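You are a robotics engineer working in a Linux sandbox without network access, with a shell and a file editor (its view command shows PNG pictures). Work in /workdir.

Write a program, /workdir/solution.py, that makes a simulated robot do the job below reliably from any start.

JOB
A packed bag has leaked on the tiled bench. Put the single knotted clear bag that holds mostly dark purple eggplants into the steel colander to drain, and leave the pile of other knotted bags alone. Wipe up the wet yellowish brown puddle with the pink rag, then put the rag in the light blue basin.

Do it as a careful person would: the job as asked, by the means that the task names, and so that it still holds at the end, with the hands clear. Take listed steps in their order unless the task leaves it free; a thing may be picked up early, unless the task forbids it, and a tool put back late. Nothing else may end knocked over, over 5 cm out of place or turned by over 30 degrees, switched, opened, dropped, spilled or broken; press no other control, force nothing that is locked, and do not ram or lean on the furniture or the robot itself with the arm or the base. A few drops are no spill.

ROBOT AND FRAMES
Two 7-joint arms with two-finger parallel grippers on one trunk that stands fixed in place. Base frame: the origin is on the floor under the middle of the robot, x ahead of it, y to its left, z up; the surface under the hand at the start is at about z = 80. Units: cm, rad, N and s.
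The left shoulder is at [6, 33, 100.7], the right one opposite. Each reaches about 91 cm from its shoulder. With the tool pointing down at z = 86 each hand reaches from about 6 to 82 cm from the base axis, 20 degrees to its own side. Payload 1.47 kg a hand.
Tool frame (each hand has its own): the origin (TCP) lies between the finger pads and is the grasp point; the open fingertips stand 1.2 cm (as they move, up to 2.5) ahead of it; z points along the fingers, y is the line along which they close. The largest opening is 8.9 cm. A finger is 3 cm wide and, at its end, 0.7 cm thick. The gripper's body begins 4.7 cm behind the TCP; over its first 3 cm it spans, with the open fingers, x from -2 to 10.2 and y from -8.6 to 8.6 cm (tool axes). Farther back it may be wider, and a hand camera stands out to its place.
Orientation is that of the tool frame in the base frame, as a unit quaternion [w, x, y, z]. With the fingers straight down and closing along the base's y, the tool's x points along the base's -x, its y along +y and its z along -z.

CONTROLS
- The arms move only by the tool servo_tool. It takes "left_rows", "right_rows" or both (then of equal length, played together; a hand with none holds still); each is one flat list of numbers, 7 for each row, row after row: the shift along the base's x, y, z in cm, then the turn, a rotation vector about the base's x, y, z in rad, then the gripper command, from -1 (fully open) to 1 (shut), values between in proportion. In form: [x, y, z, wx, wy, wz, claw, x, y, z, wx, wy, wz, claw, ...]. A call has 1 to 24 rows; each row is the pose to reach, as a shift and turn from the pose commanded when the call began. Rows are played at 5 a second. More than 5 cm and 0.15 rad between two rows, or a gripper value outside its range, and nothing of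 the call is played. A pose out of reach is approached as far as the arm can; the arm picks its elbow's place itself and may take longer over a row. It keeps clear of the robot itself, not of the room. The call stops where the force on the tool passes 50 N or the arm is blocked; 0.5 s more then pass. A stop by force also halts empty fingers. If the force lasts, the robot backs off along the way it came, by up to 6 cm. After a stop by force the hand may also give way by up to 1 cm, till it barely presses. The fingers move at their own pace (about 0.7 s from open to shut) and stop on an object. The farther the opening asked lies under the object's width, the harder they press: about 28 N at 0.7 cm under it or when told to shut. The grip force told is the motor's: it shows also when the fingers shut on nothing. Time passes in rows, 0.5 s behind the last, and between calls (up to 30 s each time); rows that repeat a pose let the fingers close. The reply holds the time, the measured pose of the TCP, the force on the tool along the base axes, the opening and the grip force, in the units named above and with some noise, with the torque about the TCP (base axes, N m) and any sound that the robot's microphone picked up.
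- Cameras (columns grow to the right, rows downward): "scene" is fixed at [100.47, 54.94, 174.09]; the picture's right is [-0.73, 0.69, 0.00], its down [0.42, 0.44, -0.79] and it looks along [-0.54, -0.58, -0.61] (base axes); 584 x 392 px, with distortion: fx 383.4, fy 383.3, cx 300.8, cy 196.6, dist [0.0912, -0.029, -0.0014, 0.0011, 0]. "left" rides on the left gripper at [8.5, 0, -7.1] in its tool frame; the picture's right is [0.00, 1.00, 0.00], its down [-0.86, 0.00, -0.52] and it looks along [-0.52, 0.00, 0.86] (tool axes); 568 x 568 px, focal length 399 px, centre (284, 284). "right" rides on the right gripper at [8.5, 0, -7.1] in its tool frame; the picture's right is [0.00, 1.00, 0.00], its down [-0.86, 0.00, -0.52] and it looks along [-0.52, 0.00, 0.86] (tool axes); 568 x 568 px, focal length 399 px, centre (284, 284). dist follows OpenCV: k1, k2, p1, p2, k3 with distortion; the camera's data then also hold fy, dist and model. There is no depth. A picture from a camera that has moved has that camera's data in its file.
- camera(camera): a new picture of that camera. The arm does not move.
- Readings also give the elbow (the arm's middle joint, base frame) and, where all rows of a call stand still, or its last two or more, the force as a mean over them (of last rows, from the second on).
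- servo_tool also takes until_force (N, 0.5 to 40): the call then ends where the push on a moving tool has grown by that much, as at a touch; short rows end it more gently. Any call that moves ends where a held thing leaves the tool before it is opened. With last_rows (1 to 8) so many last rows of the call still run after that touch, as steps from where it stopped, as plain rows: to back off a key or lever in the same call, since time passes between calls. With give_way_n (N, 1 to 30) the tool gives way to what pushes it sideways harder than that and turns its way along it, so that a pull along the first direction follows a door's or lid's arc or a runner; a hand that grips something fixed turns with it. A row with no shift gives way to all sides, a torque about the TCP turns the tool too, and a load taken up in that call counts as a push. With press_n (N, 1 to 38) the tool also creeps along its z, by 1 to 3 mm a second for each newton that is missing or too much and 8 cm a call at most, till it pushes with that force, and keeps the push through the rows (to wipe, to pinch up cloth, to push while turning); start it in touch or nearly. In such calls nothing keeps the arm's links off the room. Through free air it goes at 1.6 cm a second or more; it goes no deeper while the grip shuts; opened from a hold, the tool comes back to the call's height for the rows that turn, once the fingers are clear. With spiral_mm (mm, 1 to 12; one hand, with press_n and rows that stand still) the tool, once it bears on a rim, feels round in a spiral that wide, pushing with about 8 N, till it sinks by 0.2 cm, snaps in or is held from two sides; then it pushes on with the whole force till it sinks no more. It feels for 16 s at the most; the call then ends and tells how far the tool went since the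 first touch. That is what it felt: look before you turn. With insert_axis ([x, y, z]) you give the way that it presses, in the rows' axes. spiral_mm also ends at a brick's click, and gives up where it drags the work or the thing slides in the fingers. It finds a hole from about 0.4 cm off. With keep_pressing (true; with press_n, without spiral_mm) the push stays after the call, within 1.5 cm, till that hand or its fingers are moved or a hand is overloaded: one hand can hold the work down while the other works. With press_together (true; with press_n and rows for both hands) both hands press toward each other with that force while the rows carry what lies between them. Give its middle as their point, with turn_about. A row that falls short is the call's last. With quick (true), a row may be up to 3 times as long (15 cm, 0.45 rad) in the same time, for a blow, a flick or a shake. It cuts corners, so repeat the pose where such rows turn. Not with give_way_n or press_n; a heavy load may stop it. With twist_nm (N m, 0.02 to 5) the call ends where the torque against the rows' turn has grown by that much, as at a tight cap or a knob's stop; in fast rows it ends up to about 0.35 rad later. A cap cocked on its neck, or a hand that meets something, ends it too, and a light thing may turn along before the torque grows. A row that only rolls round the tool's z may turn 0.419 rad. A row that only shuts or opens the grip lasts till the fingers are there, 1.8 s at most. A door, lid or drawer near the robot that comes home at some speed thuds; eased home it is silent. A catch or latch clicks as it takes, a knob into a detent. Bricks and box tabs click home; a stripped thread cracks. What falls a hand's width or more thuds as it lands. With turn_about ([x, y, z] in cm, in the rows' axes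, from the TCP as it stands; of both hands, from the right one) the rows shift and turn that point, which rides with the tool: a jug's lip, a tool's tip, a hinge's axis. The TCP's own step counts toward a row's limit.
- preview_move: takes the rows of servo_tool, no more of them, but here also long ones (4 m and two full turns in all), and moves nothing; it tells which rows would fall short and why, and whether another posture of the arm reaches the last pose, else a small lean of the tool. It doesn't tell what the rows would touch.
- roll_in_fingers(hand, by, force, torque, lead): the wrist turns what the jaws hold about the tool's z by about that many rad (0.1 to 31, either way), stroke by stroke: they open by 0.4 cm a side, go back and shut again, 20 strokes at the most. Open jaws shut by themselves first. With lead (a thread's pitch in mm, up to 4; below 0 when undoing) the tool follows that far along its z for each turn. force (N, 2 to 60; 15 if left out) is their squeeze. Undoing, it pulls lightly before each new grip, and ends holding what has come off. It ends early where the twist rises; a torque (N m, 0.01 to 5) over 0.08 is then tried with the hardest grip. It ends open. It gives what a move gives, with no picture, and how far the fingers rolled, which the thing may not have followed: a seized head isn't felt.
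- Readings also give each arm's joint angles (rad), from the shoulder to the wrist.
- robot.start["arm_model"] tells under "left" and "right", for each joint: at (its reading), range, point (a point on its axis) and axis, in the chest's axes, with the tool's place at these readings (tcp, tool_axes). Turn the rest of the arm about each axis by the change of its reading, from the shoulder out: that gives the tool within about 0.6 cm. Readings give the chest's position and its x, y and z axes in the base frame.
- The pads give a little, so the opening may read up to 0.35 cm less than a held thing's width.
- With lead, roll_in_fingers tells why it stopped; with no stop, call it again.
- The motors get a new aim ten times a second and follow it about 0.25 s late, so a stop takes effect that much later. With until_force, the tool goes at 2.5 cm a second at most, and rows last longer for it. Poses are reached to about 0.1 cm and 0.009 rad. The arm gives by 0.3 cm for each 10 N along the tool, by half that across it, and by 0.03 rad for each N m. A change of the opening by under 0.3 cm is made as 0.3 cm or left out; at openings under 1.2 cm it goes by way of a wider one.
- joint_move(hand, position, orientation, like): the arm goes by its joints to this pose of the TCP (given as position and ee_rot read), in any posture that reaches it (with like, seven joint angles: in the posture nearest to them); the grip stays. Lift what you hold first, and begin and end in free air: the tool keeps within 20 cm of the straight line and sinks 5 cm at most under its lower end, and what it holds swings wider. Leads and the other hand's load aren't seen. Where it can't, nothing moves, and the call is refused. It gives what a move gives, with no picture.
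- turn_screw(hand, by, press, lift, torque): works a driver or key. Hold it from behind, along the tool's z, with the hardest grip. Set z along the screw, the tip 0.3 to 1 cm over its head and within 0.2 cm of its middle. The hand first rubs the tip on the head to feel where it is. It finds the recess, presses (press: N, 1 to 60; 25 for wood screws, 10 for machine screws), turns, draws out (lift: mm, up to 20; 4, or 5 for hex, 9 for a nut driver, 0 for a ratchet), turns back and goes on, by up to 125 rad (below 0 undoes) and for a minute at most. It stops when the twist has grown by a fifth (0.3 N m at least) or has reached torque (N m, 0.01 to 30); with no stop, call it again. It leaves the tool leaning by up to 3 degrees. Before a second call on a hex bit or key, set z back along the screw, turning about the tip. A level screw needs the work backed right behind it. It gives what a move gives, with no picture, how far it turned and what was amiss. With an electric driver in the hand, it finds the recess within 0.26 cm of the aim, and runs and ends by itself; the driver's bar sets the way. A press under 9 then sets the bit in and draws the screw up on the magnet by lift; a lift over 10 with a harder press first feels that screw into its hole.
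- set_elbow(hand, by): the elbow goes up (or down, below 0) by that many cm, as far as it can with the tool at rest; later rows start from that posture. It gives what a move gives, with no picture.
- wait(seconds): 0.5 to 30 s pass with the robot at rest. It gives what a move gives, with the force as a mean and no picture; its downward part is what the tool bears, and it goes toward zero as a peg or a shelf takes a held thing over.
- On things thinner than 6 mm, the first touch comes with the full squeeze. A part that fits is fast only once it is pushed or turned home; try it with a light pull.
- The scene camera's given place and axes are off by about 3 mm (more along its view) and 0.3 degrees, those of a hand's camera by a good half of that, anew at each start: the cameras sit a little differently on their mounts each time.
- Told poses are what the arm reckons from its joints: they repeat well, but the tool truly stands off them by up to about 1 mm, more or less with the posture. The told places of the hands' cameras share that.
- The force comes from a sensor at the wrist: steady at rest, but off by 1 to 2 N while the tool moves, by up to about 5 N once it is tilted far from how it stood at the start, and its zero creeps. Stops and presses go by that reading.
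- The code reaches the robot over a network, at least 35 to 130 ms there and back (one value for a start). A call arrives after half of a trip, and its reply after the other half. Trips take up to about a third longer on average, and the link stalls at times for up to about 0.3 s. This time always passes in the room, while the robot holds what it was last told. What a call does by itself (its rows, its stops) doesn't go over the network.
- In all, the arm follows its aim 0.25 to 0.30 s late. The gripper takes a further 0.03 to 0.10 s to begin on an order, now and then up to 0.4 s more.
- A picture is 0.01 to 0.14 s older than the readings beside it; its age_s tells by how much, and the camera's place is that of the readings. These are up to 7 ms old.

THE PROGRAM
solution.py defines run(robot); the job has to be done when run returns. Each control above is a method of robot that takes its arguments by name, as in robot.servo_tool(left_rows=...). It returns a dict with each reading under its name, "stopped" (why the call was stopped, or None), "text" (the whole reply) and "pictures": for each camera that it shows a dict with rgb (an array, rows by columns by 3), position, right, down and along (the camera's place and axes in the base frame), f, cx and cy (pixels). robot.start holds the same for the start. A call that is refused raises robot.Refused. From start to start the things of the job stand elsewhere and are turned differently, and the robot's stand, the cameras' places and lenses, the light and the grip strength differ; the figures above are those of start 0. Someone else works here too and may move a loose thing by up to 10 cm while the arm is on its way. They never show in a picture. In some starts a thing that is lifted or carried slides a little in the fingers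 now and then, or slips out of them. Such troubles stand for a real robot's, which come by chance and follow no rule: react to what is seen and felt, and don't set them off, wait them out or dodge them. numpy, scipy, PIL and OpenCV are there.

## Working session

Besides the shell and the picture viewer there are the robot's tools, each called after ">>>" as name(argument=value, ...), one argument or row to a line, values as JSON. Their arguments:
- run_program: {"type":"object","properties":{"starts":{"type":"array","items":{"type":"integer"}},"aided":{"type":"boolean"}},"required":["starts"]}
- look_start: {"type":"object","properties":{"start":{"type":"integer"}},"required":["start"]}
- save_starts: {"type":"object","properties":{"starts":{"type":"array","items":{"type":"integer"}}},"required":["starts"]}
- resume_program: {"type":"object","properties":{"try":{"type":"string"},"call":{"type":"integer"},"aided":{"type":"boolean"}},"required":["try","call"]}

Start 0 reads:
time: 0.0
left_position: [39.16, -1.68, 116.87]
left_ee_rot: [0.0, -0.001, 1.0, -0.001]
left_wrist_force: [0.0, 0.0, 0.0]
left_wrist_torque: [0.0, 0.0, 0.0]
left_width: 8.88
left_grasp_force: 0.0
left_joint angles: [0.731, 0.073, 0.08, 1.372, -0.005, 1.696, -2.328]
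left_elbow: [11.22, 27.79, 129.49]
right_position: [41.68, -48.25, 118.87]
right_ee_rot: [0.001, 0.0, 1.0, 0.001]
right_wrist_force: [0.0, 0.0, 0.0]
right_wrist_torque: [0.0, 0.0, 0.0]
right_width: 8.88
right_grasp_force: 0.1
right_joint angles: [-1.504, -0.377, 0.812, 1.625, 0.281, 1.777, 2.47]
right_elbow: [9.28, -25.31, 129.31]
chest position: [0.0, -0.0, 100.7]
chest axes: [[1.0, -0.0002, 0.0], [0.0002, 1.0, 0.0], [0.0, 0.0, 1.0]]
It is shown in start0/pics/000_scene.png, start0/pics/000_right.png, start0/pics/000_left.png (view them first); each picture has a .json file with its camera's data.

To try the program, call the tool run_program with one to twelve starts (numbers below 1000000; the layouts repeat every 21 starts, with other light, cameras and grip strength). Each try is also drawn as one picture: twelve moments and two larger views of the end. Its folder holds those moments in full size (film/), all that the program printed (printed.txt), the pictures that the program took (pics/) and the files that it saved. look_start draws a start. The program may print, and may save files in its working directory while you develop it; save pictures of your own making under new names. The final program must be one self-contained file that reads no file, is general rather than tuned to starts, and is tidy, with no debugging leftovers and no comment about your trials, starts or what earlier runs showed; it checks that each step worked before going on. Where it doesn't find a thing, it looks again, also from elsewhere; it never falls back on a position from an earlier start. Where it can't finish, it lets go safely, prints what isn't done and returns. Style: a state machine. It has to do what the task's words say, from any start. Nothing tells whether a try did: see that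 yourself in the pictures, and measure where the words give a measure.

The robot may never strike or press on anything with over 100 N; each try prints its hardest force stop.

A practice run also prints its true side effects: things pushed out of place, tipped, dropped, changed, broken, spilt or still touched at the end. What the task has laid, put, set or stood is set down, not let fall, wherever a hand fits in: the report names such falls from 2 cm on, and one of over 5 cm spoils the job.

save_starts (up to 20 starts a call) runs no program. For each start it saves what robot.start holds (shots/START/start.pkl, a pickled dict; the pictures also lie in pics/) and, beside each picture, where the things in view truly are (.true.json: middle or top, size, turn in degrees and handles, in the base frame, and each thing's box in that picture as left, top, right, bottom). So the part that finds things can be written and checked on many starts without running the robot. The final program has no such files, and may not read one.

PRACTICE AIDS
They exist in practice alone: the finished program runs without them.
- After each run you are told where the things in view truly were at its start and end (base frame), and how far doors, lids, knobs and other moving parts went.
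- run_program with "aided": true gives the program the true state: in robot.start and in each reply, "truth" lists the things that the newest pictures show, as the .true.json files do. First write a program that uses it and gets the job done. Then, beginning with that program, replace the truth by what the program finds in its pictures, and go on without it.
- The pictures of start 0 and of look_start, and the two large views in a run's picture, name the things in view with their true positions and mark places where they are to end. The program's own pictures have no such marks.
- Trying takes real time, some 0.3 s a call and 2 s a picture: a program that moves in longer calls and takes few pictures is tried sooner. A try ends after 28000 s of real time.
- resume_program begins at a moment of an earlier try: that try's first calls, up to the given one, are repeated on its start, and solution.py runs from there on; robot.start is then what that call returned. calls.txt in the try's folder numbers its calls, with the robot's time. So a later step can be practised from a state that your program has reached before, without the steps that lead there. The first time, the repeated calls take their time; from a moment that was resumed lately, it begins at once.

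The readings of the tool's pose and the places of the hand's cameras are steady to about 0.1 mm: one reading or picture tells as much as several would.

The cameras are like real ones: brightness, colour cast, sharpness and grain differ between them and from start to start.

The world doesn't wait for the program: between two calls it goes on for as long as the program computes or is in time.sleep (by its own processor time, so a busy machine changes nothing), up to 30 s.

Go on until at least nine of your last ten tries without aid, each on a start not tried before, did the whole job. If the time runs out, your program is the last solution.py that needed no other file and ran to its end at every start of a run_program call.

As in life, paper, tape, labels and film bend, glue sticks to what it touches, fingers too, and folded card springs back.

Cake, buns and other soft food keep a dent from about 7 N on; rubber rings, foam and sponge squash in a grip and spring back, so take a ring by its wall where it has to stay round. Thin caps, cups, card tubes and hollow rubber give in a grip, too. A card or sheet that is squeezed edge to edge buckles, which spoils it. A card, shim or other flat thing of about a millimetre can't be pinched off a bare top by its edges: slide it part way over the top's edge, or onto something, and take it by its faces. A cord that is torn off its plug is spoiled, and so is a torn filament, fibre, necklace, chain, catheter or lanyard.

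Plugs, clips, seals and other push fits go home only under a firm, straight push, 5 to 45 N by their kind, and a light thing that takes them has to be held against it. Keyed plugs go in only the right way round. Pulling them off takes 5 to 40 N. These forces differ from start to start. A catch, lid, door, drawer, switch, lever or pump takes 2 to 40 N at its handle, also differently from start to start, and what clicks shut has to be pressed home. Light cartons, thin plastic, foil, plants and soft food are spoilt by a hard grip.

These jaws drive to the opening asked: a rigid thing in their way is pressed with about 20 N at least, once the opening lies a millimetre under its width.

```bash
cd /workdir; ls -laR . | head -50; cat start0/pics/*.json; nproc; python3 -V; pip list 2>/dev/null
```

```text
.:
total 16
drwxr-xr-x  4 agent agent 4096 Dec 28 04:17 .
drwxr-xr-x 22 root  root  4096 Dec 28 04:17 ..
drwxr-xr-x  2 agent agent 4096 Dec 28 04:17 pics
drwxr-xr-x  3 agent agent 4096 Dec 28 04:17 start0

./pics:
total 8
drwxr-xr-x 2 agent agent 4096 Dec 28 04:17 .
drwxr-xr-x 4 agent agent 4096 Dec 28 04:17 ..

./start0:
total 12
drwxr-xr-x 3 agent agent 4096 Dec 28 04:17 .
drwxr-xr-x 4 agent agent 4096 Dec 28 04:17 ..
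drwxr-xr-x 2 agent agent 4096 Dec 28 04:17 pics

./start0/pics:
total 1204
drwxr-xr-x 2 agent agent   4096 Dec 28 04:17 .
drwxr-xr-x 3 agent agent   4096 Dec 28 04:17 ..
-rw-r--r-- 1 agent agent    194 Jan  1  1970 000_left.json
-rw-r--r-- 1 agent agent 461576 Jan  1  1970 000_left.png
-rw-r--r-- 1 agent agent    193 Jan  1  1970 000_right.json
-rw-r--r-- 1 agent agent 384508 Jan  1  1970 000_right.png
-rw-r--r-- 1 agent agent    274 Jan  1  1970 000_scene.json
-rw-r--r-- 1 agent agent 364052 Jan  1  1970 000_scene.png
{"position": [30.63, -1.77, 123.92], "right": [-0.0002, 1.0, -0.0026], "down": [0.8549, 0.0014, 0.5189], "along": [0.5189, -0.0021, -0.8549], "f": 398.8, "cx": 284.0, "cy": 284.0, "age_s": 0.02}{"position": [33.09, -48.26, 126.04], "right": [0.0004, 1.0, 0.0015], "down": [0.8538, -0.001, 0.5207], "along": [0.5207, 0.0011, -0.8538], "f": 398.8, "cx": 284.0, "cy": 284.0, "age_s": 0.037}{"position": [100.47, 54.94, 174.09], "right": [-0.728, 0.6856, 0.0], "down": [0.4161, 0.4418, -0.7948], "along": [-0.5449, -0.5786, -0.6069], "f": 383.4, "cx": 300.8, "cy": 196.6, "fy": 383.3, "dist": [0.0912, -0.029, -0.0014, 0.0011, 0], "model": "radial", "age_s": 0.028}2
Python 3.13.15
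```

View /workdir/start0/pics/000_scene.png

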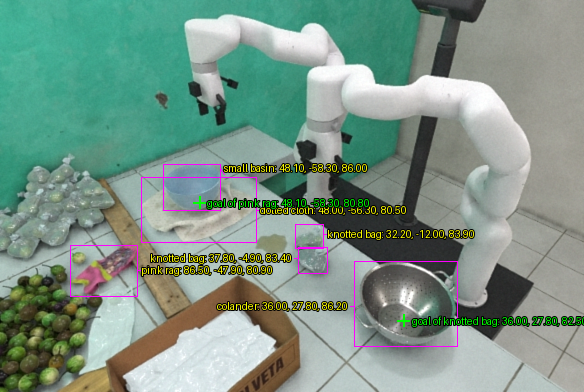

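View /workdir/start0/pics/000_right.png

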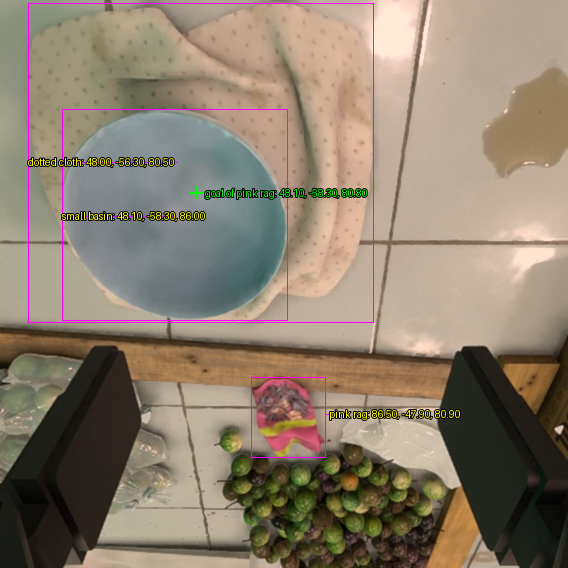

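View /workdir/start0/pics/000_left.png

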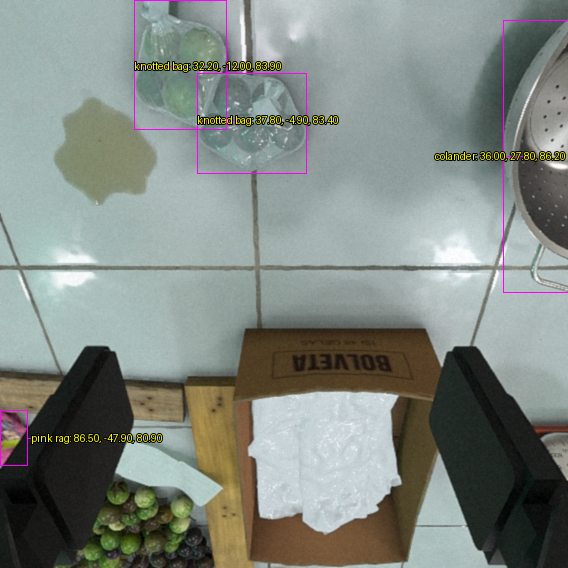

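>>> save_starts(
  starts=[0,1,2,3,4,5,6,7,8,9,10,11,12,13,14,15,16,17,18,19],
)

```text
shots/0: start.pkl, pics/000_scene.true.json, pics/000_right.true.json, pics/000_left.true.json
shots/1: start.pkl, pics/000_scene.true.json, pics/000_right.true.json, pics/000_left.true.json
shots/2: start.pkl, pics/000_scene.true.json, pics/000_right.true.json, pics/000_left.true.json
shots/3: start.pkl, pics/000_scene.true.json, pics/000_right.true.json, pics/000_left.true.json
shots/4: start.pkl, pics/000_scene.true.json, pics/000_right.true.json, pics/000_left.true.json
shots/5: start.pkl, pics/000_scene.true.json, pics/000_right.true.json, pics/000_left.true.json
shots/6: start.pkl, pics/000_scene.true.json, pics/000_right.true.json, pics/000_left.true.json
shots/7: start.pkl, pics/000_scene.true.json, pics/000_right.true.json, pics/000_left.true.json
shots/8: start.pkl, pics/000_scene.true.json, pics/000_right.true.json, pics/000_left.true.json
shots/9: start.pkl, pics/000_scene.true.json, pics/000_right.true.json, pics/000_left.true.json
shots/10: start.pkl, pics/000_scene.true.json, pics/000_right.true.json, pics/000_left.true.json
shots/11: start.pkl, pics/000_scene.true.json, pics/000_right.true.json, pics/000_left.true.json
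shots/12: start.pkl, pics/000_scene.true.json, pics/000_right.true.json, pics/000_left.true.json
shots/13: start.pkl, pics/000_scene.true.json, pics/000_right.true.json, pics/000_left.true.json
shots/14: start.pkl, pics/000_scene.true.json, pics/000_right.true.json, pics/000_left.true.json
shots/15: start.pkl, pics/000_scene.true.json, pics/000_right.true.json, pics/000_left.true.json
shots/16: start.pkl, pics/000_scene.true.json, pics/000_right.true.json, pics/000_left.true.json
shots/17: start.pkl, pics/000_scene.true.json, pics/000_right.true.json, pics/000_left.true.json
shots/18: start.pkl, pics/000_scene.true.json, pics/000_right.true.json, pics/000_left.true.json
shots/19: start.pkl, pics/000_scene.true.json, pics/000_right.true.json, pics/000_left.true.json
```

```bash
cd /workdir; ls -R shots | head -30; cat shots/0/pics/*.true.json; python3 -c "
import pickle
d=pickle.load(open('shots/0/start.pkl','rb'))
for k,v in d.items():
    if k=='pictures':
        for c,p in v.items(): print(c,{a:(b.shape if hasattr(b,'shape') and a=='rgb' else b) for a,b in p.items()})
    else: print(k,':',v)
"
```

```text
shots:
0
1
10
11
12
13
14
15
16
17
18
19
2
3
4
5
6
7
8
9

shots/0:
pics
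start.pkl

shots/0/pics:
000_left.json
000_left.png
000_left.true.json
{"time_s": 0.0, "things": [{"name": "knotted bag", "centre": [37.8, -4.9, 83.4], "size": [10.9, 9.3, 6.9], "yaw": -89.0, "tilt": 0, "foot_top_z": [80.0, 86.9], "box": [197, 73, 306, 173]}, {"name": "colander", "centre": [36.0, 27.8, 86.2], "size": [30.0, 23.6, 12.5], "yaw": -16.0, "tilt": 0, "foot_top_z": [80.0, 92.5], "handles": [[50.1, 23.7, 92.1], [21.9, 31.9, 92.1]], "box": [503, 20, 568, 292]}, {"name": "pink rag", "centre": [86.5, -47.9, 80.9], "corners": [[96.5, -49.7, 80.7], [93.6, -41.1, 80.1], [77.1, -47.0, 81.9], [79.2, -53.0, 81.5]], "top_z": 82.4, "own_corners": [[79.8, -44.4, 80.1], [80.3, -53.7, 80.1], [94.8, -50.4, 80.1], [93.6, -41.1, 80.1]], "lies_open": 0.46, "box": [0, 410, 27, 465]}, {"name": "small basin", "centre": [48.1, -58.3, 86.0], "size": [20.4, 19.9, 11.8], "yaw": -89.0, "tilt": 0, "foot_top_z": [80.1, 91.9]}, {"name": "knotted bag", "centre": [32.2, -12.0, 83.9], "size": [9.6, 11.7, 6.8], "yaw": -82.0, "tilt": 32, "foot_top_z": [77.1, 90.8], "box": [134, 0, 226, 129]}, {"name": "dotted cloth", "centre": [48.0, -56.3, 80.5], "corners": [[64.0, -72.1, 80.1], [62.8, -42.8, 80.1], [32.5, -40.9, 80.1], [32.8, -72.9, 80.1]], "top_z": 83.8, "own_corners": [[62.8, -42.8, 80.1], [64.0, -72.1, 80.1], [32.8, -72.9, 80.1], [32.5, -40.9, 80.1]], "lies_open": 0.85}]}{"time_s": 0.0, "things": [{"name": "knotted bag", "centre": [37.8, -4.9, 83.4], "size": [10.9, 9.3, 6.9], "yaw": -89.0, "tilt": 0, "foot_top_z": [80.0, 86.9]}, {"name": "colander", "centre": [36.0, 27.8, 86.2], "size": [30.0, 23.6, 12.5], "yaw": -16.0, "tilt": 0, "foot_top_z": [80.0, 92.5], "handles": [[50.1, 23.7, 92.1], [21.9, 31.9, 92.1]]}, {"name": "pink rag", "centre": [86.5, -47.9, 80.9], "corners": [[96.5, -49.7, 80.7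], [93.6, -41.1, 80.1], [77.1, -47.0, 81.9], [79.2, -53.0, 81.5]], "top_z": 82.4, "own_corners": [[79.8, -44.4, 80.1], [80.3, -53.7, 80.1], [94.8, -50.4, 80.1], [93.6, -41.1, 80.1]], "lies_open": 0.46, "box": [251, 377, 325, 457]}, {"name": "small basin", "centre": [48.1, -58.3, 86.0], "size": [20.4, 19.9, 11.8], "yaw": -89.0, "tilt": 0, "foot_top_z": [80.1, 91.9], "box": [62, 109, 287, 320]}, {"name": "knotted bag", "centre": [32.2, -12.0, 83.9], "size": [9.6, 11.7, 6.8], "yaw": -82.0, "tilt": 32, "foot_top_z": [77.1, 90.8]}, {"name": "dotted cloth", "centre": [48.0, -56.3, 80.5], "corners": [[64.0, -72.1, 80.1], [62.8, -42.8, 80.1], [32.5, -40.9, 80.1], [32.8, -72.9, 80.1]], "top_z": 83.8, "own_corners": [[62.8, -42.8, 80.1], [64.0, -72.1, 80.1], [32.8, -72.9, 80.1], [32.5, -40.9, 80.1]], "lies_open": 0.85, "box": [28, 3, 373, 322]}]}{"time_s": 0.0, "things": [{"name": "knotted bag", "centre": [37.8, -4.9, 83.4], "size": [10.9, 9.3, 6.9], "yaw": -89.0, "tilt": 0, "foot_top_z": [80.0, 86.9], "box": [298, 247, 327, 273]}, {"name": "colander", "centre": [36.0, 27.8, 86.2], "size": [30.0, 23.6, 12.5], "yaw": -16.0, "tilt": 0, "foot_top_z": [80.0, 92.5], "handles": [[50.1, 23.7, 92.1], [21.9, 31.9, 92.1]], "box": [354, 261, 457, 346]}, {"name": "pink rag", "centre": [86.5, -47.9, 80.9], "corners": [[96.5, -49.7, 80.7], [93.6, -41.1, 80.1], [77.1, -47.0, 81.9], [79.2, -53.0, 81.5]], "top_z": 82.4, "own_corners": [[79.8, -44.4, 80.1], [80.3, -53.7, 80.1], [94.8, -50.4, 80.1], [93.6, -41.1, 80.1]], "lies_open": 0.46, "box": [70, 245, 137, 296]}, {"name": "small basin", "centre": [48.1, -58.3, 86.0], "size": [20.4, 19.9, 11.8], "yaw": -89.0, "tilt": 0, "foot_top_z": [80.1, 91.9], "box": [163, 164, 220, 210]}, {"name": "knotted bag", "centre": [32.2, -12.0, 83.9], "size": [9.6,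 11.7, 6.8], "yaw": -82.0, "tilt": 32, "foot_top_z": [77.1, 90.8], "box": [295, 224, 323, 248]}, {"name": "dotted cloth", "centre": [48.0, -56.3, 80.5], "corners": [[64.0, -72.1, 80.1], [62.8, -42.8, 80.1], [32.5, -40.9, 80.1], [32.8, -72.9, 80.1]], "top_z": 83.8, "own_corners": [[62.8, -42.8, 80.1], [64.0, -72.1, 80.1], [32.8, -72.9, 80.1], [32.5, -40.9, 80.1]], "lies_open": 0.85, "box": [141, 177, 256, 242]}]}stopped : None
text : time: 0.0
left_position: [39.16, -1.68, 116.87]
left_ee_rot: [0.0, -0.001, 1.0, -0.001]
left_wrist_force: [0.0, 0.0, 0.0]
left_wrist_torque: [0.0, 0.0, 0.0]
left_width: 8.88
left_grasp_force: 0.0
left_joint angles: [0.731, 0.073, 0.08, 1.372, -0.005, 1.696, -2.328]
left_elbow: [11.22, 27.79, 129.49]
right_position: [41.68, -48.25, 118.87]
right_ee_rot: [0.001, 0.0, 1.0, 0.001]
right_wrist_force: [0.0, 0.0, 0.0]
right_wrist_torque: [0.0, 0.0, 0.0]
right_width: 8.88
right_grasp_force: 0.1
right_joint angles: [-1.504, -0.377, 0.812, 1.625, 0.281, 1.777, 2.47]
right_elbow: [9.28, -25.31, 129.31]
chest position: [0.0, -0.0, 100.7]
chest axes: [[1.0, -0.0002, 0.0], [0.0002, 1.0, 0.0], [0.0, 0.0, 1.0]]
time : 0.0
left_position : [39.16, -1.68, 116.87]
left_ee_rot : [0.0, -0.001, 1.0, -0.001]
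left_wrist_force : [0.0, 0.0, 0.0]
left_wrist_torque : [0.0, 0.0, 0.0]
left_width : 8.88
left_grasp_force : 0.0
left_joint angles : [0.731, 0.073, 0.08, 1.372, -0.005, 1.696, -2.328]
left_elbow : [11.22, 27.79, 129.49]
right_position : [41.68, -48.25, 118.87]
right_ee_rot : [0.001, 0.0, 1.0, 0.001]
right_wrist_force : [0.0, 0.0, 0.0]
right_wrist_torque : [0.0, 0.0, 0.0]
right_width : 8.88
right_grasp_force : 0.1
right_joint angles : [-1.504, -0.377, 0.812, 1.625, 0.281, 1.777, 2.47]
right_elbow : [9.28, -25.31, 129.31]
chest position : [0.0, -0.0, 100.7]
chest axes : [[1.0, -0.0002, 0.0], [0.0002, 1.0, 0.0], [0.0, 0.0, 1.0]]
scene {'position': array([100.47,  54.94, 174.09]), 'right': array([-0.728 ,  0.6856,  0.    ]), 'down': array([ 0.4161,  0.4418, -0.7948]), 'along': array([-0.5449, -0.5786, -0.6069]), 'f': 383.4, 'cx': 300.8, 'cy': 196.6, 'fy': 383.3, 'dist': array([ 0.0912, -0.029 , -0.0014,  0.0011,  0.    ]), 'model': 'radial', 'age_s': 0.028, 'rgb': (392, 584, 3)}
right {'position': array([ 33.09, -48.26, 126.04]), 'right': array([4.0e-04, 1.0e+00, 1.5e-03]), 'down': array([ 0.8538, -0.001 ,  0.5207]), 'along': array([ 0.5207,  0.0011, -0.8538]), 'f': 398.8, 'cx': 284.0, 'cy': 284.0, 'age_s': 0.037, 'rgb': (568, 568, 3)}
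left {'position': array([ 30.63,  -1.77, 123.92]), 'right': array([-2.0e-04,  1.0e+00, -2.6e-03]), 'down': array([0.8549, 0.0014, 0.5189]), 'along': array([ 0.5189, -0.0021, -0.8549]), 'f': 398.8, 'cx': 284.0, 'cy': 284.0, 'age_s': 0.02, 'rgb': (568, 568, 3)}
arm_model : {'left': {'at': [0.73182, 0.07261, 0.08029, 1.37148, -0.00471, 1.69681, -2.32862], 'range': [[-3.05433, 3.05433], [-2.02458, 2.05949], [-3.05433, 3.05433], [-0.05236, 3.15905], [-3.05433, 3.05433], [-1.65806, 3.10669], [-3.05433, 3.05433]], 'point': [[6.0, 33.0, 0.0], [6.0, 33.0, 0.0], [7.58, 31.58, 29.22], [11.18, 27.78, 28.84], [33.93, 3.88, 40.87], [33.93, 3.88, 40.87], [39.17, -1.64, 31.17]], 'axis': [[0.0, 0.0, -1.0], [0.6683, 0.7439, 0.0], [-0.054, 0.0485, -0.9974], [0.7257, 0.688, -0.0058], [-0.683, 0.7193, -0.1266], [0.7253, 0.6885, -0.0011], [0.0001, 0.0014, 1.0]], 'slides': [False, False, False, False, False, False, False], 'tcp': [39.16, -1.66, 16.19], 'tool_axes': [[-1.0, -0.0016, 0.0001], [-0.0016, 1.0, -0.0014], [-0.0001, -0.0014, -1.0]]}, 'right': {'at': [-1.50482, -0.37769, 0.8114, 1.6242, 0.2803, 1.77587, 2.46929], 'range': [[-3.05433, 3.05433], [-2.02458, 2.05949], [-3.05433, 3.05433], [-0.05236, 3.15905], [-3.05433, 3.05433], [-1.65806, 3.10669], [-3.05433, 3.05433]], 'point': [[6.0, -33.0, 0.0], [6.0, -33.0, 0.0], [5.29, -22.22, 27.24], [9.31, -25.32, 28.57], [35.68, -43.59, 42.85], [35.68, -43.59, 42.85], [41.65, -48.29, 33.15]], 'axis': [[0.0, 0.0, 1.0], [0.9978, 0.0659, 0.0], [-0.0243, 0.3679, 0.9295], [0.6425, 0.7181, -0.2674], [0.7661, -0.6095, 0.2039], [0.622, 0.783, 0.0035], [0.0024, 0.0026, -1.0]], 'slides': [False, False, False, False, False, False, False], 'tcp': [41.69, -48.26, 18.17], 'tool_axes': [[-1.0, -0.001, -0.0024], [-0.0011, 1.0, 0.0026], [0.0024, 0.0026, -1.0]]}}
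```

>>> save_starts(
  starts=[20,21,22,23,24,25,26,27,28,29,30,31,32,33,34,35,36,37,38,39],
)

```text
shots/20: start.pkl, pics/000_scene.true.json, pics/000_right.true.json, pics/000_left.true.json
shots/21: start.pkl, pics/000_scene.true.json, pics/000_right.true.json, pics/000_left.true.json
shots/22: start.pkl, pics/000_scene.true.json, pics/000_right.true.json, pics/000_left.true.json
shots/23: start.pkl, pics/000_scene.true.json, pics/000_right.true.json, pics/000_left.true.json
shots/24: start.pkl, pics/000_scene.true.json, pics/000_right.true.json, pics/000_left.true.json
shots/25: start.pkl, pics/000_scene.true.json, pics/000_right.true.json, pics/000_left.true.json
shots/26: start.pkl, pics/000_scene.true.json, pics/000_right.true.json, pics/000_left.true.json
shots/27: start.pkl, pics/000_scene.true.json, pics/000_right.true.json, pics/000_left.true.json
shots/28: start.pkl, pics/000_scene.true.json, pics/000_right.true.json, pics/000_left.true.json
shots/29: start.pkl, pics/000_scene.true.json, pics/000_right.true.json, pics/000_left.true.json
shots/30: start.pkl, pics/000_scene.true.json, pics/000_right.true.json, pics/000_left.true.json
shots/31: start.pkl, pics/000_scene.true.json, pics/000_right.true.json, pics/000_left.true.json
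shots/32: start.pkl, pics/000_scene.true.json, pics/000_right.true.json, pics/000_left.true.json
shots/33: start.pkl, pics/000_scene.true.json, pics/000_right.true.json, pics/000_left.true.json
shots/34: start.pkl, pics/000_scene.true.json, pics/000_right.true.json, pics/000_left.true.json
shots/35: start.pkl, pics/000_scene.true.json, pics/000_right.true.json, pics/000_left.true.json
shots/36: start.pkl, pics/000_scene.true.json, pics/000_right.true.json, pics/000_left.true.json
shots/37: start.pkl, pics/000_scene.true.json, pics/000_right.true.json, pics/000_left.true.json
shots/38: start.pkl, pics/000_scene.true.json, pics/000_right.true.json, pics/000_left.true.json
shots/39: start.pkl, pics/000_scene.true.json, pics/000_right.true.json, pics/000_left.true.json
```

```bash
cd /workdir; mkdir -p dev; cat > dev/lib.py <<'E'
import pickle, json, numpy as np, cv2
def load(s): return pickle.load(open(f'/workdir/shots/{s}/start.pkl','rb'))
def truth(s,cam='scene'): return json.load(open(f'/workdir/shots/{s}/pics/000_{cam}.true.json'))['things']
def save(name,rgb): cv2.imwrite(name,np.ascontiguousarray(rgb[...,::-1]))
def sheet(ims,cols):
    h=max(i.shape[0] for i in ims); w=max(i.shape[1] for i in ims)
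    rows=(len(ims)+cols-1)//cols
    out=np.zeros((rows*h,cols*w,3),np.uint8)
    for k,i in enumerate(ims):
        out[k//cols*h:k//cols*h+i.shape[0],k%cols*w:k%cols*w+i.shape[1]]=i
    return out
def label(im,t):
    im=np.ascontiguousarray(im).copy(); cv2.putText(im,str(t),(4,18),0,0.6,(255,0,0),2); return im
E
cd dev; python3 -c "
from lib import *
for s in range(40):
    d=load(s); T=truth(s)
    print(s,'L',d['left_position'],'R',d['right_position'],'cam',d['pictures']['scene']['position'],d['pictures']['scene']['rgb'].shape,d['pictures']['left']['rgb'].shape)
    if s<23:
      for t in T: print('    ',t['name'],t['centre'],t.get('size',''),t.get('yaw',''),t.get('tilt',''),t.get('top_z',''),t.get('lies_open',''))
save('s0.png',sheet([label(load(s)['pictures']['scene']['rgb'],s) for s in range(0,9)],3))
save('s1.png',sheet([label(load(s)['pictures']['scene']['rgb'],s) for s in range(9,21)],3))
"
```

```text
0 L [39.16, -1.68, 116.87] R [41.68, -48.25, 118.87] cam [100.47  54.94 174.09] (392, 584, 3) (568, 568, 3)
     knotted bag [37.8, -4.9, 83.4] [10.9, 9.3, 6.9] -89.0 0  
     colander [36.0, 27.8, 86.2] [30.0, 23.6, 12.5] -16.0 0  
     pink rag [86.5, -47.9, 80.9]    82.4 0.46
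     small basin [48.1, -58.3, 86.0] [20.4, 19.9, 11.8] -89.0 0  
     knotted bag [32.2, -12.0, 83.9] [9.6, 11.7, 6.8] -82.0 32  
     dotted cloth [48.0, -56.3, 80.5]    83.8 0.85
1 L [38.3, 8.2, 119.92] R [35.31, -16.98, 114.6] cam [126.02 -41.94 161.82] (392, 584, 3) (568, 568, 3)
     knotted bag [37.8, 5.1, 83.4] [10.9, 9.3, 6.9] -89.0 0  
     colander [49.9, 49.3, 86.2] [30.0, 23.6, 12.5] 77.0 0  
     pink rag [86.5, -37.9, 80.9]    82.4 0.46
     small basin [41.6, -38.6, 86.0] [20.4, 19.9, 11.8] -177.0 0  
     knotted bag [32.2, -2.0, 83.9] [9.6, 11.7, 6.8] -82.0 32  
     dotted cloth [43.7, -38.4, 80.5]    83.7 0.86
2 L [31.57, -5.56, 121.39] R [39.58, -46.8, 121.11] cam [130.66  56.72 183.46] (392, 584, 3) (568, 568, 3)
     knotted bag [37.8, -19.9, 83.4] [10.9, 9.3, 6.9] -89.0 0  
     colander [37.9, 5.6, 86.2] [30.0, 23.6, 12.5] 117.0 0  
     pink rag [86.5, -62.9, 80.9]    82.4 0.46
     small basin [33.7, -68.1, 86.0] [20.4, 19.9, 11.8] 45.0 0  
     knotted bag [32.2, -27.0, 83.9] [9.6, 11.7, 6.8] -82.0 32  
3 L [39.18, -0.66, 117.73] R [41.0, -41.85, 118.27] cam [106.24  26.44 184.53] (392, 584, 3) (568, 568, 3)
     knotted bag [37.8, -9.9, 83.4] [10.9, 9.3, 6.9] -89.0 0  
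     colander [45.3, 25.9, 86.2] [30.0, 23.6, 12.5] 86.0 0  
     pink rag [86.5, -52.9, 80.9]    82.4 0.46
     small basin [51.7, -49.1, 86.0] [20.4, 19.9, 11.8] 116.0 0  
     knotted bag [32.2, -17.0, 83.9] [9.6, 11.7, 6.8] -82.0 32  
     dotted cloth [52.6, -50.9, 80.6]    83.9 0.83
4 L [32.05, -0.29, 123.17] R [28.51, -26.8, 118.1] cam [ 90.16 -66.4  185.25] (392, 584, 3) (568, 568, 3)
     knotted bag [37.8, -9.9, 83.4] [10.9, 9.3, 6.9] -89.0 0  
     colander [45.0, 32.9, 86.2] [30.0, 23.6, 12.5] -150.0 0  
     pink rag [86.5, -52.9, 80.9]    82.4 0.46
     small basin [54.6, -43.9, 86.0] [20.4, 19.9, 11.8] 88.0 0  
     knotted bag [32.2, -17.0, 83.9] [9.6, 11.7, 6.8] -82.0 32  
5 L [31.96, -2.18, 116.52] R [29.68, -44.17, 121.7] cam [135.59  10.74 165.74] (392, 584, 3) (568, 568, 3)
     knotted bag [37.8, -14.9, 83.4] [10.9, 9.3, 6.9] -89.0 0  
     colander [34.6, 18.2, 86.2] [30.0, 23.6, 12.5] 72.0 0  
     pink rag [86.5, -57.9, 80.9]    82.4 0.46
     small basin [39.2, -63.2, 86.0] [20.4, 19.9, 11.8] -79.0 0  
     knotted bag [32.2, -22.0, 83.9] [9.6, 11.7, 6.8] -82.0 32  
6 L [31.84, -3.78, 115.54] R [36.28, -51.52, 116.08] cam [126.77 -63.4  156.99] (392, 584, 3) (568, 568, 3)
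     knotted bag [37.8, -9.9, 83.4] [10.9, 9.3, 6.9] -89.0 0  
     colander [41.1, 26.6, 86.2] [30.0, 23.6, 12.5] -166.0 0  
     pink rag [86.5, -52.9, 80.9]    82.4 0.46
     small basin [31.2, -58.5, 86.0] [20.4, 19.9, 11.8] -77.0 0  
     knotted bag [32.2, -17.0, 83.9] [9.6, 11.7, 6.8] -82.0 32  
     dotted cloth [30.8, -56.4, 79.5]    83.4 0.8
7 L [31.95, -2.27, 119.26] R [25.62, -38.5, 124.49] cam [133.62 -15.92 177.77] (392, 584, 3) (568, 568, 3)
     knotted bag [37.8, -19.9, 83.4] [10.9, 9.3, 6.9] -89.0 0  
     colander [51.4, 25.8, 86.2] [30.0, 23.6, 12.5] 7.0 0  
     pink rag [86.5, -62.9, 80.9]    82.4 0.46
     small basin [43.1, -68.6, 86.0] [20.4, 19.9, 11.8] 57.0 0  
     knotted bag [32.2, -27.0, 83.9] [9.6, 11.7, 6.8] -82.0 32  
8 L [39.17, -0.28, 117.64] R [34.47, -37.68, 119.62] cam [109.27 -47.37 184.01] (392, 584, 3) (568, 568, 3)
     knotted bag [37.8, -14.9, 83.4] [10.9, 9.3, 6.9] -89.0 0  
     colander [42.5, 15.1, 86.2] [30.0, 23.6, 12.5] 62.0 0  
     pink rag [86.5, -57.9, 80.9]    82.4 0.46
     small basin [48.3, -54.8, 86.0] [20.4, 19.9, 11.8] -167.0 0  
     knotted bag [32.2, -22.0, 83.9] [9.6, 11.7, 6.8] -82.0 32  
9 L [38.68, 6.03, 119.03] R [32.22, -22.24, 121.56] cam [103.99 -28.82 191.58] (392, 584, 3) (568, 568, 3)
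     knotted bag [37.8, 5.1, 83.4] [10.9, 9.3, 6.9] -89.0 0  
     colander [42.8, 46.9, 86.2] [30.0, 23.6, 12.5] -90.0 0  
     pink rag [86.5, -37.9, 80.9]    82.4 0.46
     small basin [39.6, -43.9, 86.0] [20.4, 19.9, 11.8] 113.0 0  
     knotted bag [32.2, -2.0, 83.9] [9.6, 11.7, 6.8] -82.0 32  
10 L [31.73, -4.38, 115.9] R [30.85, -39.63, 124.03] cam [ 90.35 -67.24 187.79] (392, 584, 3) (568, 568, 3)
     knotted bag [37.8, -9.9, 83.4] [10.9, 9.3, 6.9] -89.0 0  
     colander [37.1, 25.3, 86.2] [30.0, 23.6, 12.5] 93.0 0  
     pink rag [86.5, -52.9, 80.9]    82.4 0.46
     small basin [41.9, -56.1, 86.0] [20.4, 19.9, 11.8] 89.0 0  
     knotted bag [32.2, -17.0, 83.9] [9.6, 11.7, 6.8] -82.0 32  
11 L [38.38, 7.85, 118.47] R [33.86, -19.65, 119.62] cam [102.53  89.65 201.08] (392, 584, 3) (568, 568, 3)
     knotted bag [37.8, 5.1, 83.4] [10.9, 9.3, 6.9] -89.0 0  
     colander [42.1, 42.1, 86.2] [30.0, 23.6, 12.5] 82.0 0  
     pink rag [86.5, -37.9, 80.9]    82.4 0.46
     small basin [37.2, -38.3, 86.0] [20.4, 19.9, 11.8] 165.0 0  
     knotted bag [32.2, -2.0, 83.9] [9.6, 11.7, 6.8] -82.0 32  
     dotted cloth [39.2, -38.8, 80.5]    83.8 0.84
12 L [31.79, -3.89, 115.61] R [35.12, -49.9, 116.48] cam [122.73  -4.47 182.13] (392, 584, 3) (568, 568, 3)
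     knotted bag [37.8, -9.9, 83.4] [10.9, 9.3, 6.9] -89.0 0  
     colander [40.9, 19.2, 86.2] [30.0, 23.6, 12.5] -137.0 0  
     pink rag [86.5, -52.9, 80.9]    82.4 0.46
     small basin [44.4, -59.1, 86.0] [20.4, 19.9, 11.8] -171.0 0  
     knotted bag [32.2, -17.0, 83.9] [9.6, 11.7, 6.8] -82.0 32  
     dotted cloth [46.4, -58.7, 80.5]    83.7 0.86
13 L [39.18, 0.24, 116.11] R [29.5, -25.88, 120.81] cam [130.86 -53.24 168.45] (392, 584, 3) (568, 568, 3)
     knotted bag [37.8, -9.9, 83.4] [10.9, 9.3, 6.9] -89.0 0  
     colander [40.8, 33.4, 86.2] [30.0, 23.6, 12.5] -148.0 0  
     pink rag [86.5, -52.9, 80.9]    82.4 0.46
     small basin [46.0, -55.1, 86.0] [20.4, 19.9, 11.8] -139.0 0  
     knotted bag [32.2, -17.0, 83.9] [9.6, 11.7, 6.8] -82.0 32  
14 L [32.0, -1.44, 120.84] R [32.13, -39.37, 118.82] cam [ 87.53  43.82 189.43] (392, 584, 3) (568, 568, 3)
     knotted bag [37.8, -14.9, 83.4] [10.9, 9.3, 6.9] -89.0 0  
     colander [38.7, 27.1, 86.2] [30.0, 23.6, 12.5] 176.0 0  
     pink rag [86.5, -57.9, 80.9]    82.4 0.46
     small basin [31.3, -64.6, 86.0] [20.4, 19.9, 11.8] -17.0 0  
     knotted bag [32.2, -22.0, 83.9] [9.6, 11.7, 6.8] -82.0 32  
15 L [31.99, -1.85, 116.74] R [36.93, -39.35, 117.34] cam [ 96.77  41.15 180.96] (392, 584, 3) (568, 568, 3)
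     knotted bag [37.8, -14.9, 83.4] [10.9, 9.3, 6.9] -89.0 0  
     colander [49.3, 26.5, 86.2] [30.0, 23.6, 12.5] -4.0 0  
     pink rag [86.5, -57.9, 80.9]    82.4 0.46
     small basin [40.6, -59.4, 86.0] [20.4, 19.9, 11.8] 141.0 0  
     knotted bag [32.2, -22.0, 83.9] [9.6, 11.7, 6.8] -82.0 32  
     dotted cloth [42.3, -60.6, 80.5]    83.6 0.86
16 L [31.93, -2.63, 122.79] R [35.39, -47.04, 124.47] cam [123.87   2.16 176.97] (392, 584, 3) (568, 568, 3)
     knotted bag [37.8, -14.9, 83.4] [10.9, 9.3, 6.9] -89.0 0  
     colander [40.9, 13.7, 86.2] [30.0, 23.6, 12.5] 143.0 0  
     pink rag [86.5, -57.9, 80.9]    82.4 0.46
     small basin [40.6, -58.5, 86.0] [20.4, 19.9, 11.8] -144.0 0  
     knotted bag [32.2, -22.0, 83.9] [9.6, 11.7, 6.8] -82.0 32  
17 L [31.82, -3.4, 120.32] R [37.9, -46.05, 115.72] cam [117.91  -3.37 185.21] (392, 584, 3) (568, 568, 3)
     knotted bag [37.8, -14.9, 83.4] [10.9, 9.3, 6.9] -89.0 0  
     colander [39.6, 22.4, 86.2] [30.0, 23.6, 12.5] -166.0 0  
     pink rag [86.5, -57.9, 80.9]    82.4 0.46
     small basin [41.2, -54.3, 86.0] [20.4, 19.9, 11.8] 77.0 0  
     dotted cloth [40.8, -56.4, 80.5]    83.5 0.86
     knotted bag [32.2, -22.0, 83.9] [9.6, 11.7, 6.8] -82.0 32  
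18 L [32.04, -1.14, 121.82] R [34.95, -36.35, 114.71] cam [ 88.09 -57.33 190.27] (392, 584, 3) (568, 568, 3)
     knotted bag [37.8, -4.9, 83.4] [10.9, 9.3, 6.9] -89.0 0  
     colander [38.2, 31.8, 86.2] [30.0, 23.6, 12.5] -89.0 0  
     pink rag [86.5, -47.9, 80.9]    82.4 0.46
     small basin [51.5, -49.7, 86.0] [20.4, 19.9, 11.8] 159.0 0  
     knotted bag [32.2, -12.0, 83.9] [9.6, 11.7, 6.8] -82.0 32  
     dotted cloth [53.3, -50.3, 80.6]    83.8 0.84
19 L [38.33, 7.97, 115.97] R [34.87, -17.82, 113.89] cam [117.48  36.67 182.41] (392, 584, 3) (568, 568, 3)
     knotted bag [37.8, 5.1, 83.4] [10.9, 9.3, 6.9] -89.0 0  
     colander [43.9, 46.6, 86.2] [30.0, 23.6, 12.5] 100.0 0  
     pink rag [86.5, -37.9, 80.9]    82.4 0.46
     small basin [52.1, -46.8, 86.0] [20.4, 19.9, 11.8] -174.0 0  
     knotted bag [32.2, -2.0, 83.9] [9.6, 11.7, 6.8] -82.0 32  
20 L [32.0, -2.07, 122.61] R [26.88, -28.49, 123.56] cam [104.92  19.73 191.22] (392, 584, 3) (568, 568, 3)
     knotted bag [37.8, -14.9, 83.4] [10.9, 9.3, 6.9] -89.0 0  
     colander [48.6, 30.7, 86.2] [30.0, 23.6, 12.5] 175.0 0  
     pink rag [86.5, -57.9, 80.9]    82.4 0.46
     small basin [44.4, -55.5, 86.0] [20.4, 19.9, 11.8] -8.0 0  
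     knotted bag [32.2, -22.0, 83.9] [9.6, 11.7, 6.8] -82.0 32  
21 L [31.86, -2.99, 115.94] R [37.87, -39.92, 116.64] cam [ 78.46 -78.91 186.56] (392, 584, 3) (568, 568, 3)
     knotted bag [37.8, -4.9, 83.4] [10.9, 9.3, 6.9] -89.0 0  
     colander [36.0, 27.8, 86.2] [30.0, 23.6, 12.5] -16.0 0  
     pink rag [86.5, -47.9, 80.9]    82.4 0.46
     small basin [48.1, -58.3, 86.0] [20.4, 19.9, 11.8] -89.0 0  
     knotted bag [32.2, -12.0, 83.9] [9.6, 11.7, 6.8] -82.0 32  
     dotted cloth [48.0, -56.3, 80.5]    83.8 0.85
22 L [38.03, 9.38, 120.24] R [32.63, -21.72, 122.62] cam [ 89.73  80.91 174.11] (392, 584, 3) (568, 568, 3)
     knotted bag [37.8, 5.1, 83.4] [10.9, 9.3, 6.9] -89.0 0  
     colander [49.9, 49.3, 86.2] [30.0, 23.6, 12.5] 77.0 0  
     pink rag [86.5, -37.9, 80.9]    82.4 0.46
     small basin [41.6, -38.6, 86.0] [20.4, 19.9, 11.8] -177.0 0  
     knotted bag [32.2, -2.0, 83.9] [9.6, 11.7, 6.8] -82.0 32  
23 L [38.79, -5.2, 111.67] R [29.44, -44.58, 117.22] cam [ 97.4   32.25 177.62] (392, 584, 3) (568, 568, 3)
24 L [31.97, -2.64, 120.28] R [40.77, -46.5, 120.03] cam [114.89  52.65 157.5 ] (392, 584, 3) (568, 568, 3)
25 L [39.12, 1.06, 114.02] R [30.86, -24.06, 120.89] cam [134.6   34.81 166.59] (392, 584, 3) (568, 568, 3)
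26 L [31.93, -2.81, 121.19] R [27.1, -28.28, 120.42] cam [112.84  26.38 181.23] (392, 584, 3) (568, 568, 3)
27 L [31.85, -3.59, 118.42] R [30.68, -43.7, 115.5] cam [ 81.67  37.78 190.62] (392, 584, 3) (568, 568, 3)
28 L [38.68, -6.06, 111.58] R [37.02, -44.85, 117.37] cam [131.5   15.56 170.69] (392, 584, 3) (568, 568, 3)
29 L [31.58, -5.09, 116.02] R [34.09, -36.89, 113.84] cam [142.19 -36.72 206.56] (392, 584, 3) (568, 568, 3)
30 L [38.28, 8.39, 121.02] R [32.0, -22.6, 120.67] cam [ 88.14  76.35 172.43] (392, 584, 3) (568, 568, 3)
31 L [31.73, -4.32, 121.68] R [38.26, -53.97, 119.89] cam [109.76   9.49 191.02] (392, 584, 3) (568, 568, 3)
32 L [38.01, 9.42, 114.05] R [31.38, -23.43, 117.59] cam [118.22 -36.45 172.31] (392, 584, 3) (568, 568, 3)
33 L [32.05, 0.08, 121.53] R [28.84, -36.17, 124.47] cam [142.78  -2.52 156.97] (392, 584, 3) (568, 568, 3)
34 L [32.01, -1.29, 117.95] R [28.37, -27.01, 122.69] cam [ 90.76  74.86 166.73] (392, 584, 3) (568, 568, 3)
35 L [32.02, -1.47, 120.28] R [38.37, -48.98, 116.21] cam [147.08  47.12 192.44] (392, 584, 3) (568, 568, 3)
36 L [32.02, -0.01, 119.92] R [31.96, -33.43, 115.18] cam [106.69 -93.62 154.04] (392, 584, 3) (568, 568, 3)
37 L [39.17, -0.14, 115.43] R [36.52, -46.37, 116.76] cam [107.44   4.39 189.56] (392, 584, 3) (568, 568, 3)
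38 L [39.12, -1.82, 116.2] R [30.39, -42.95, 116.24] cam [ 95.06  38.22 184.53] (392, 584, 3) (568, 568, 3)
39 L [32.04, 0.13, 123.0] R [36.39, -38.03, 118.03] cam [ 73.11 105.04 186.35] (392, 584, 3) (568, 568, 3)
```

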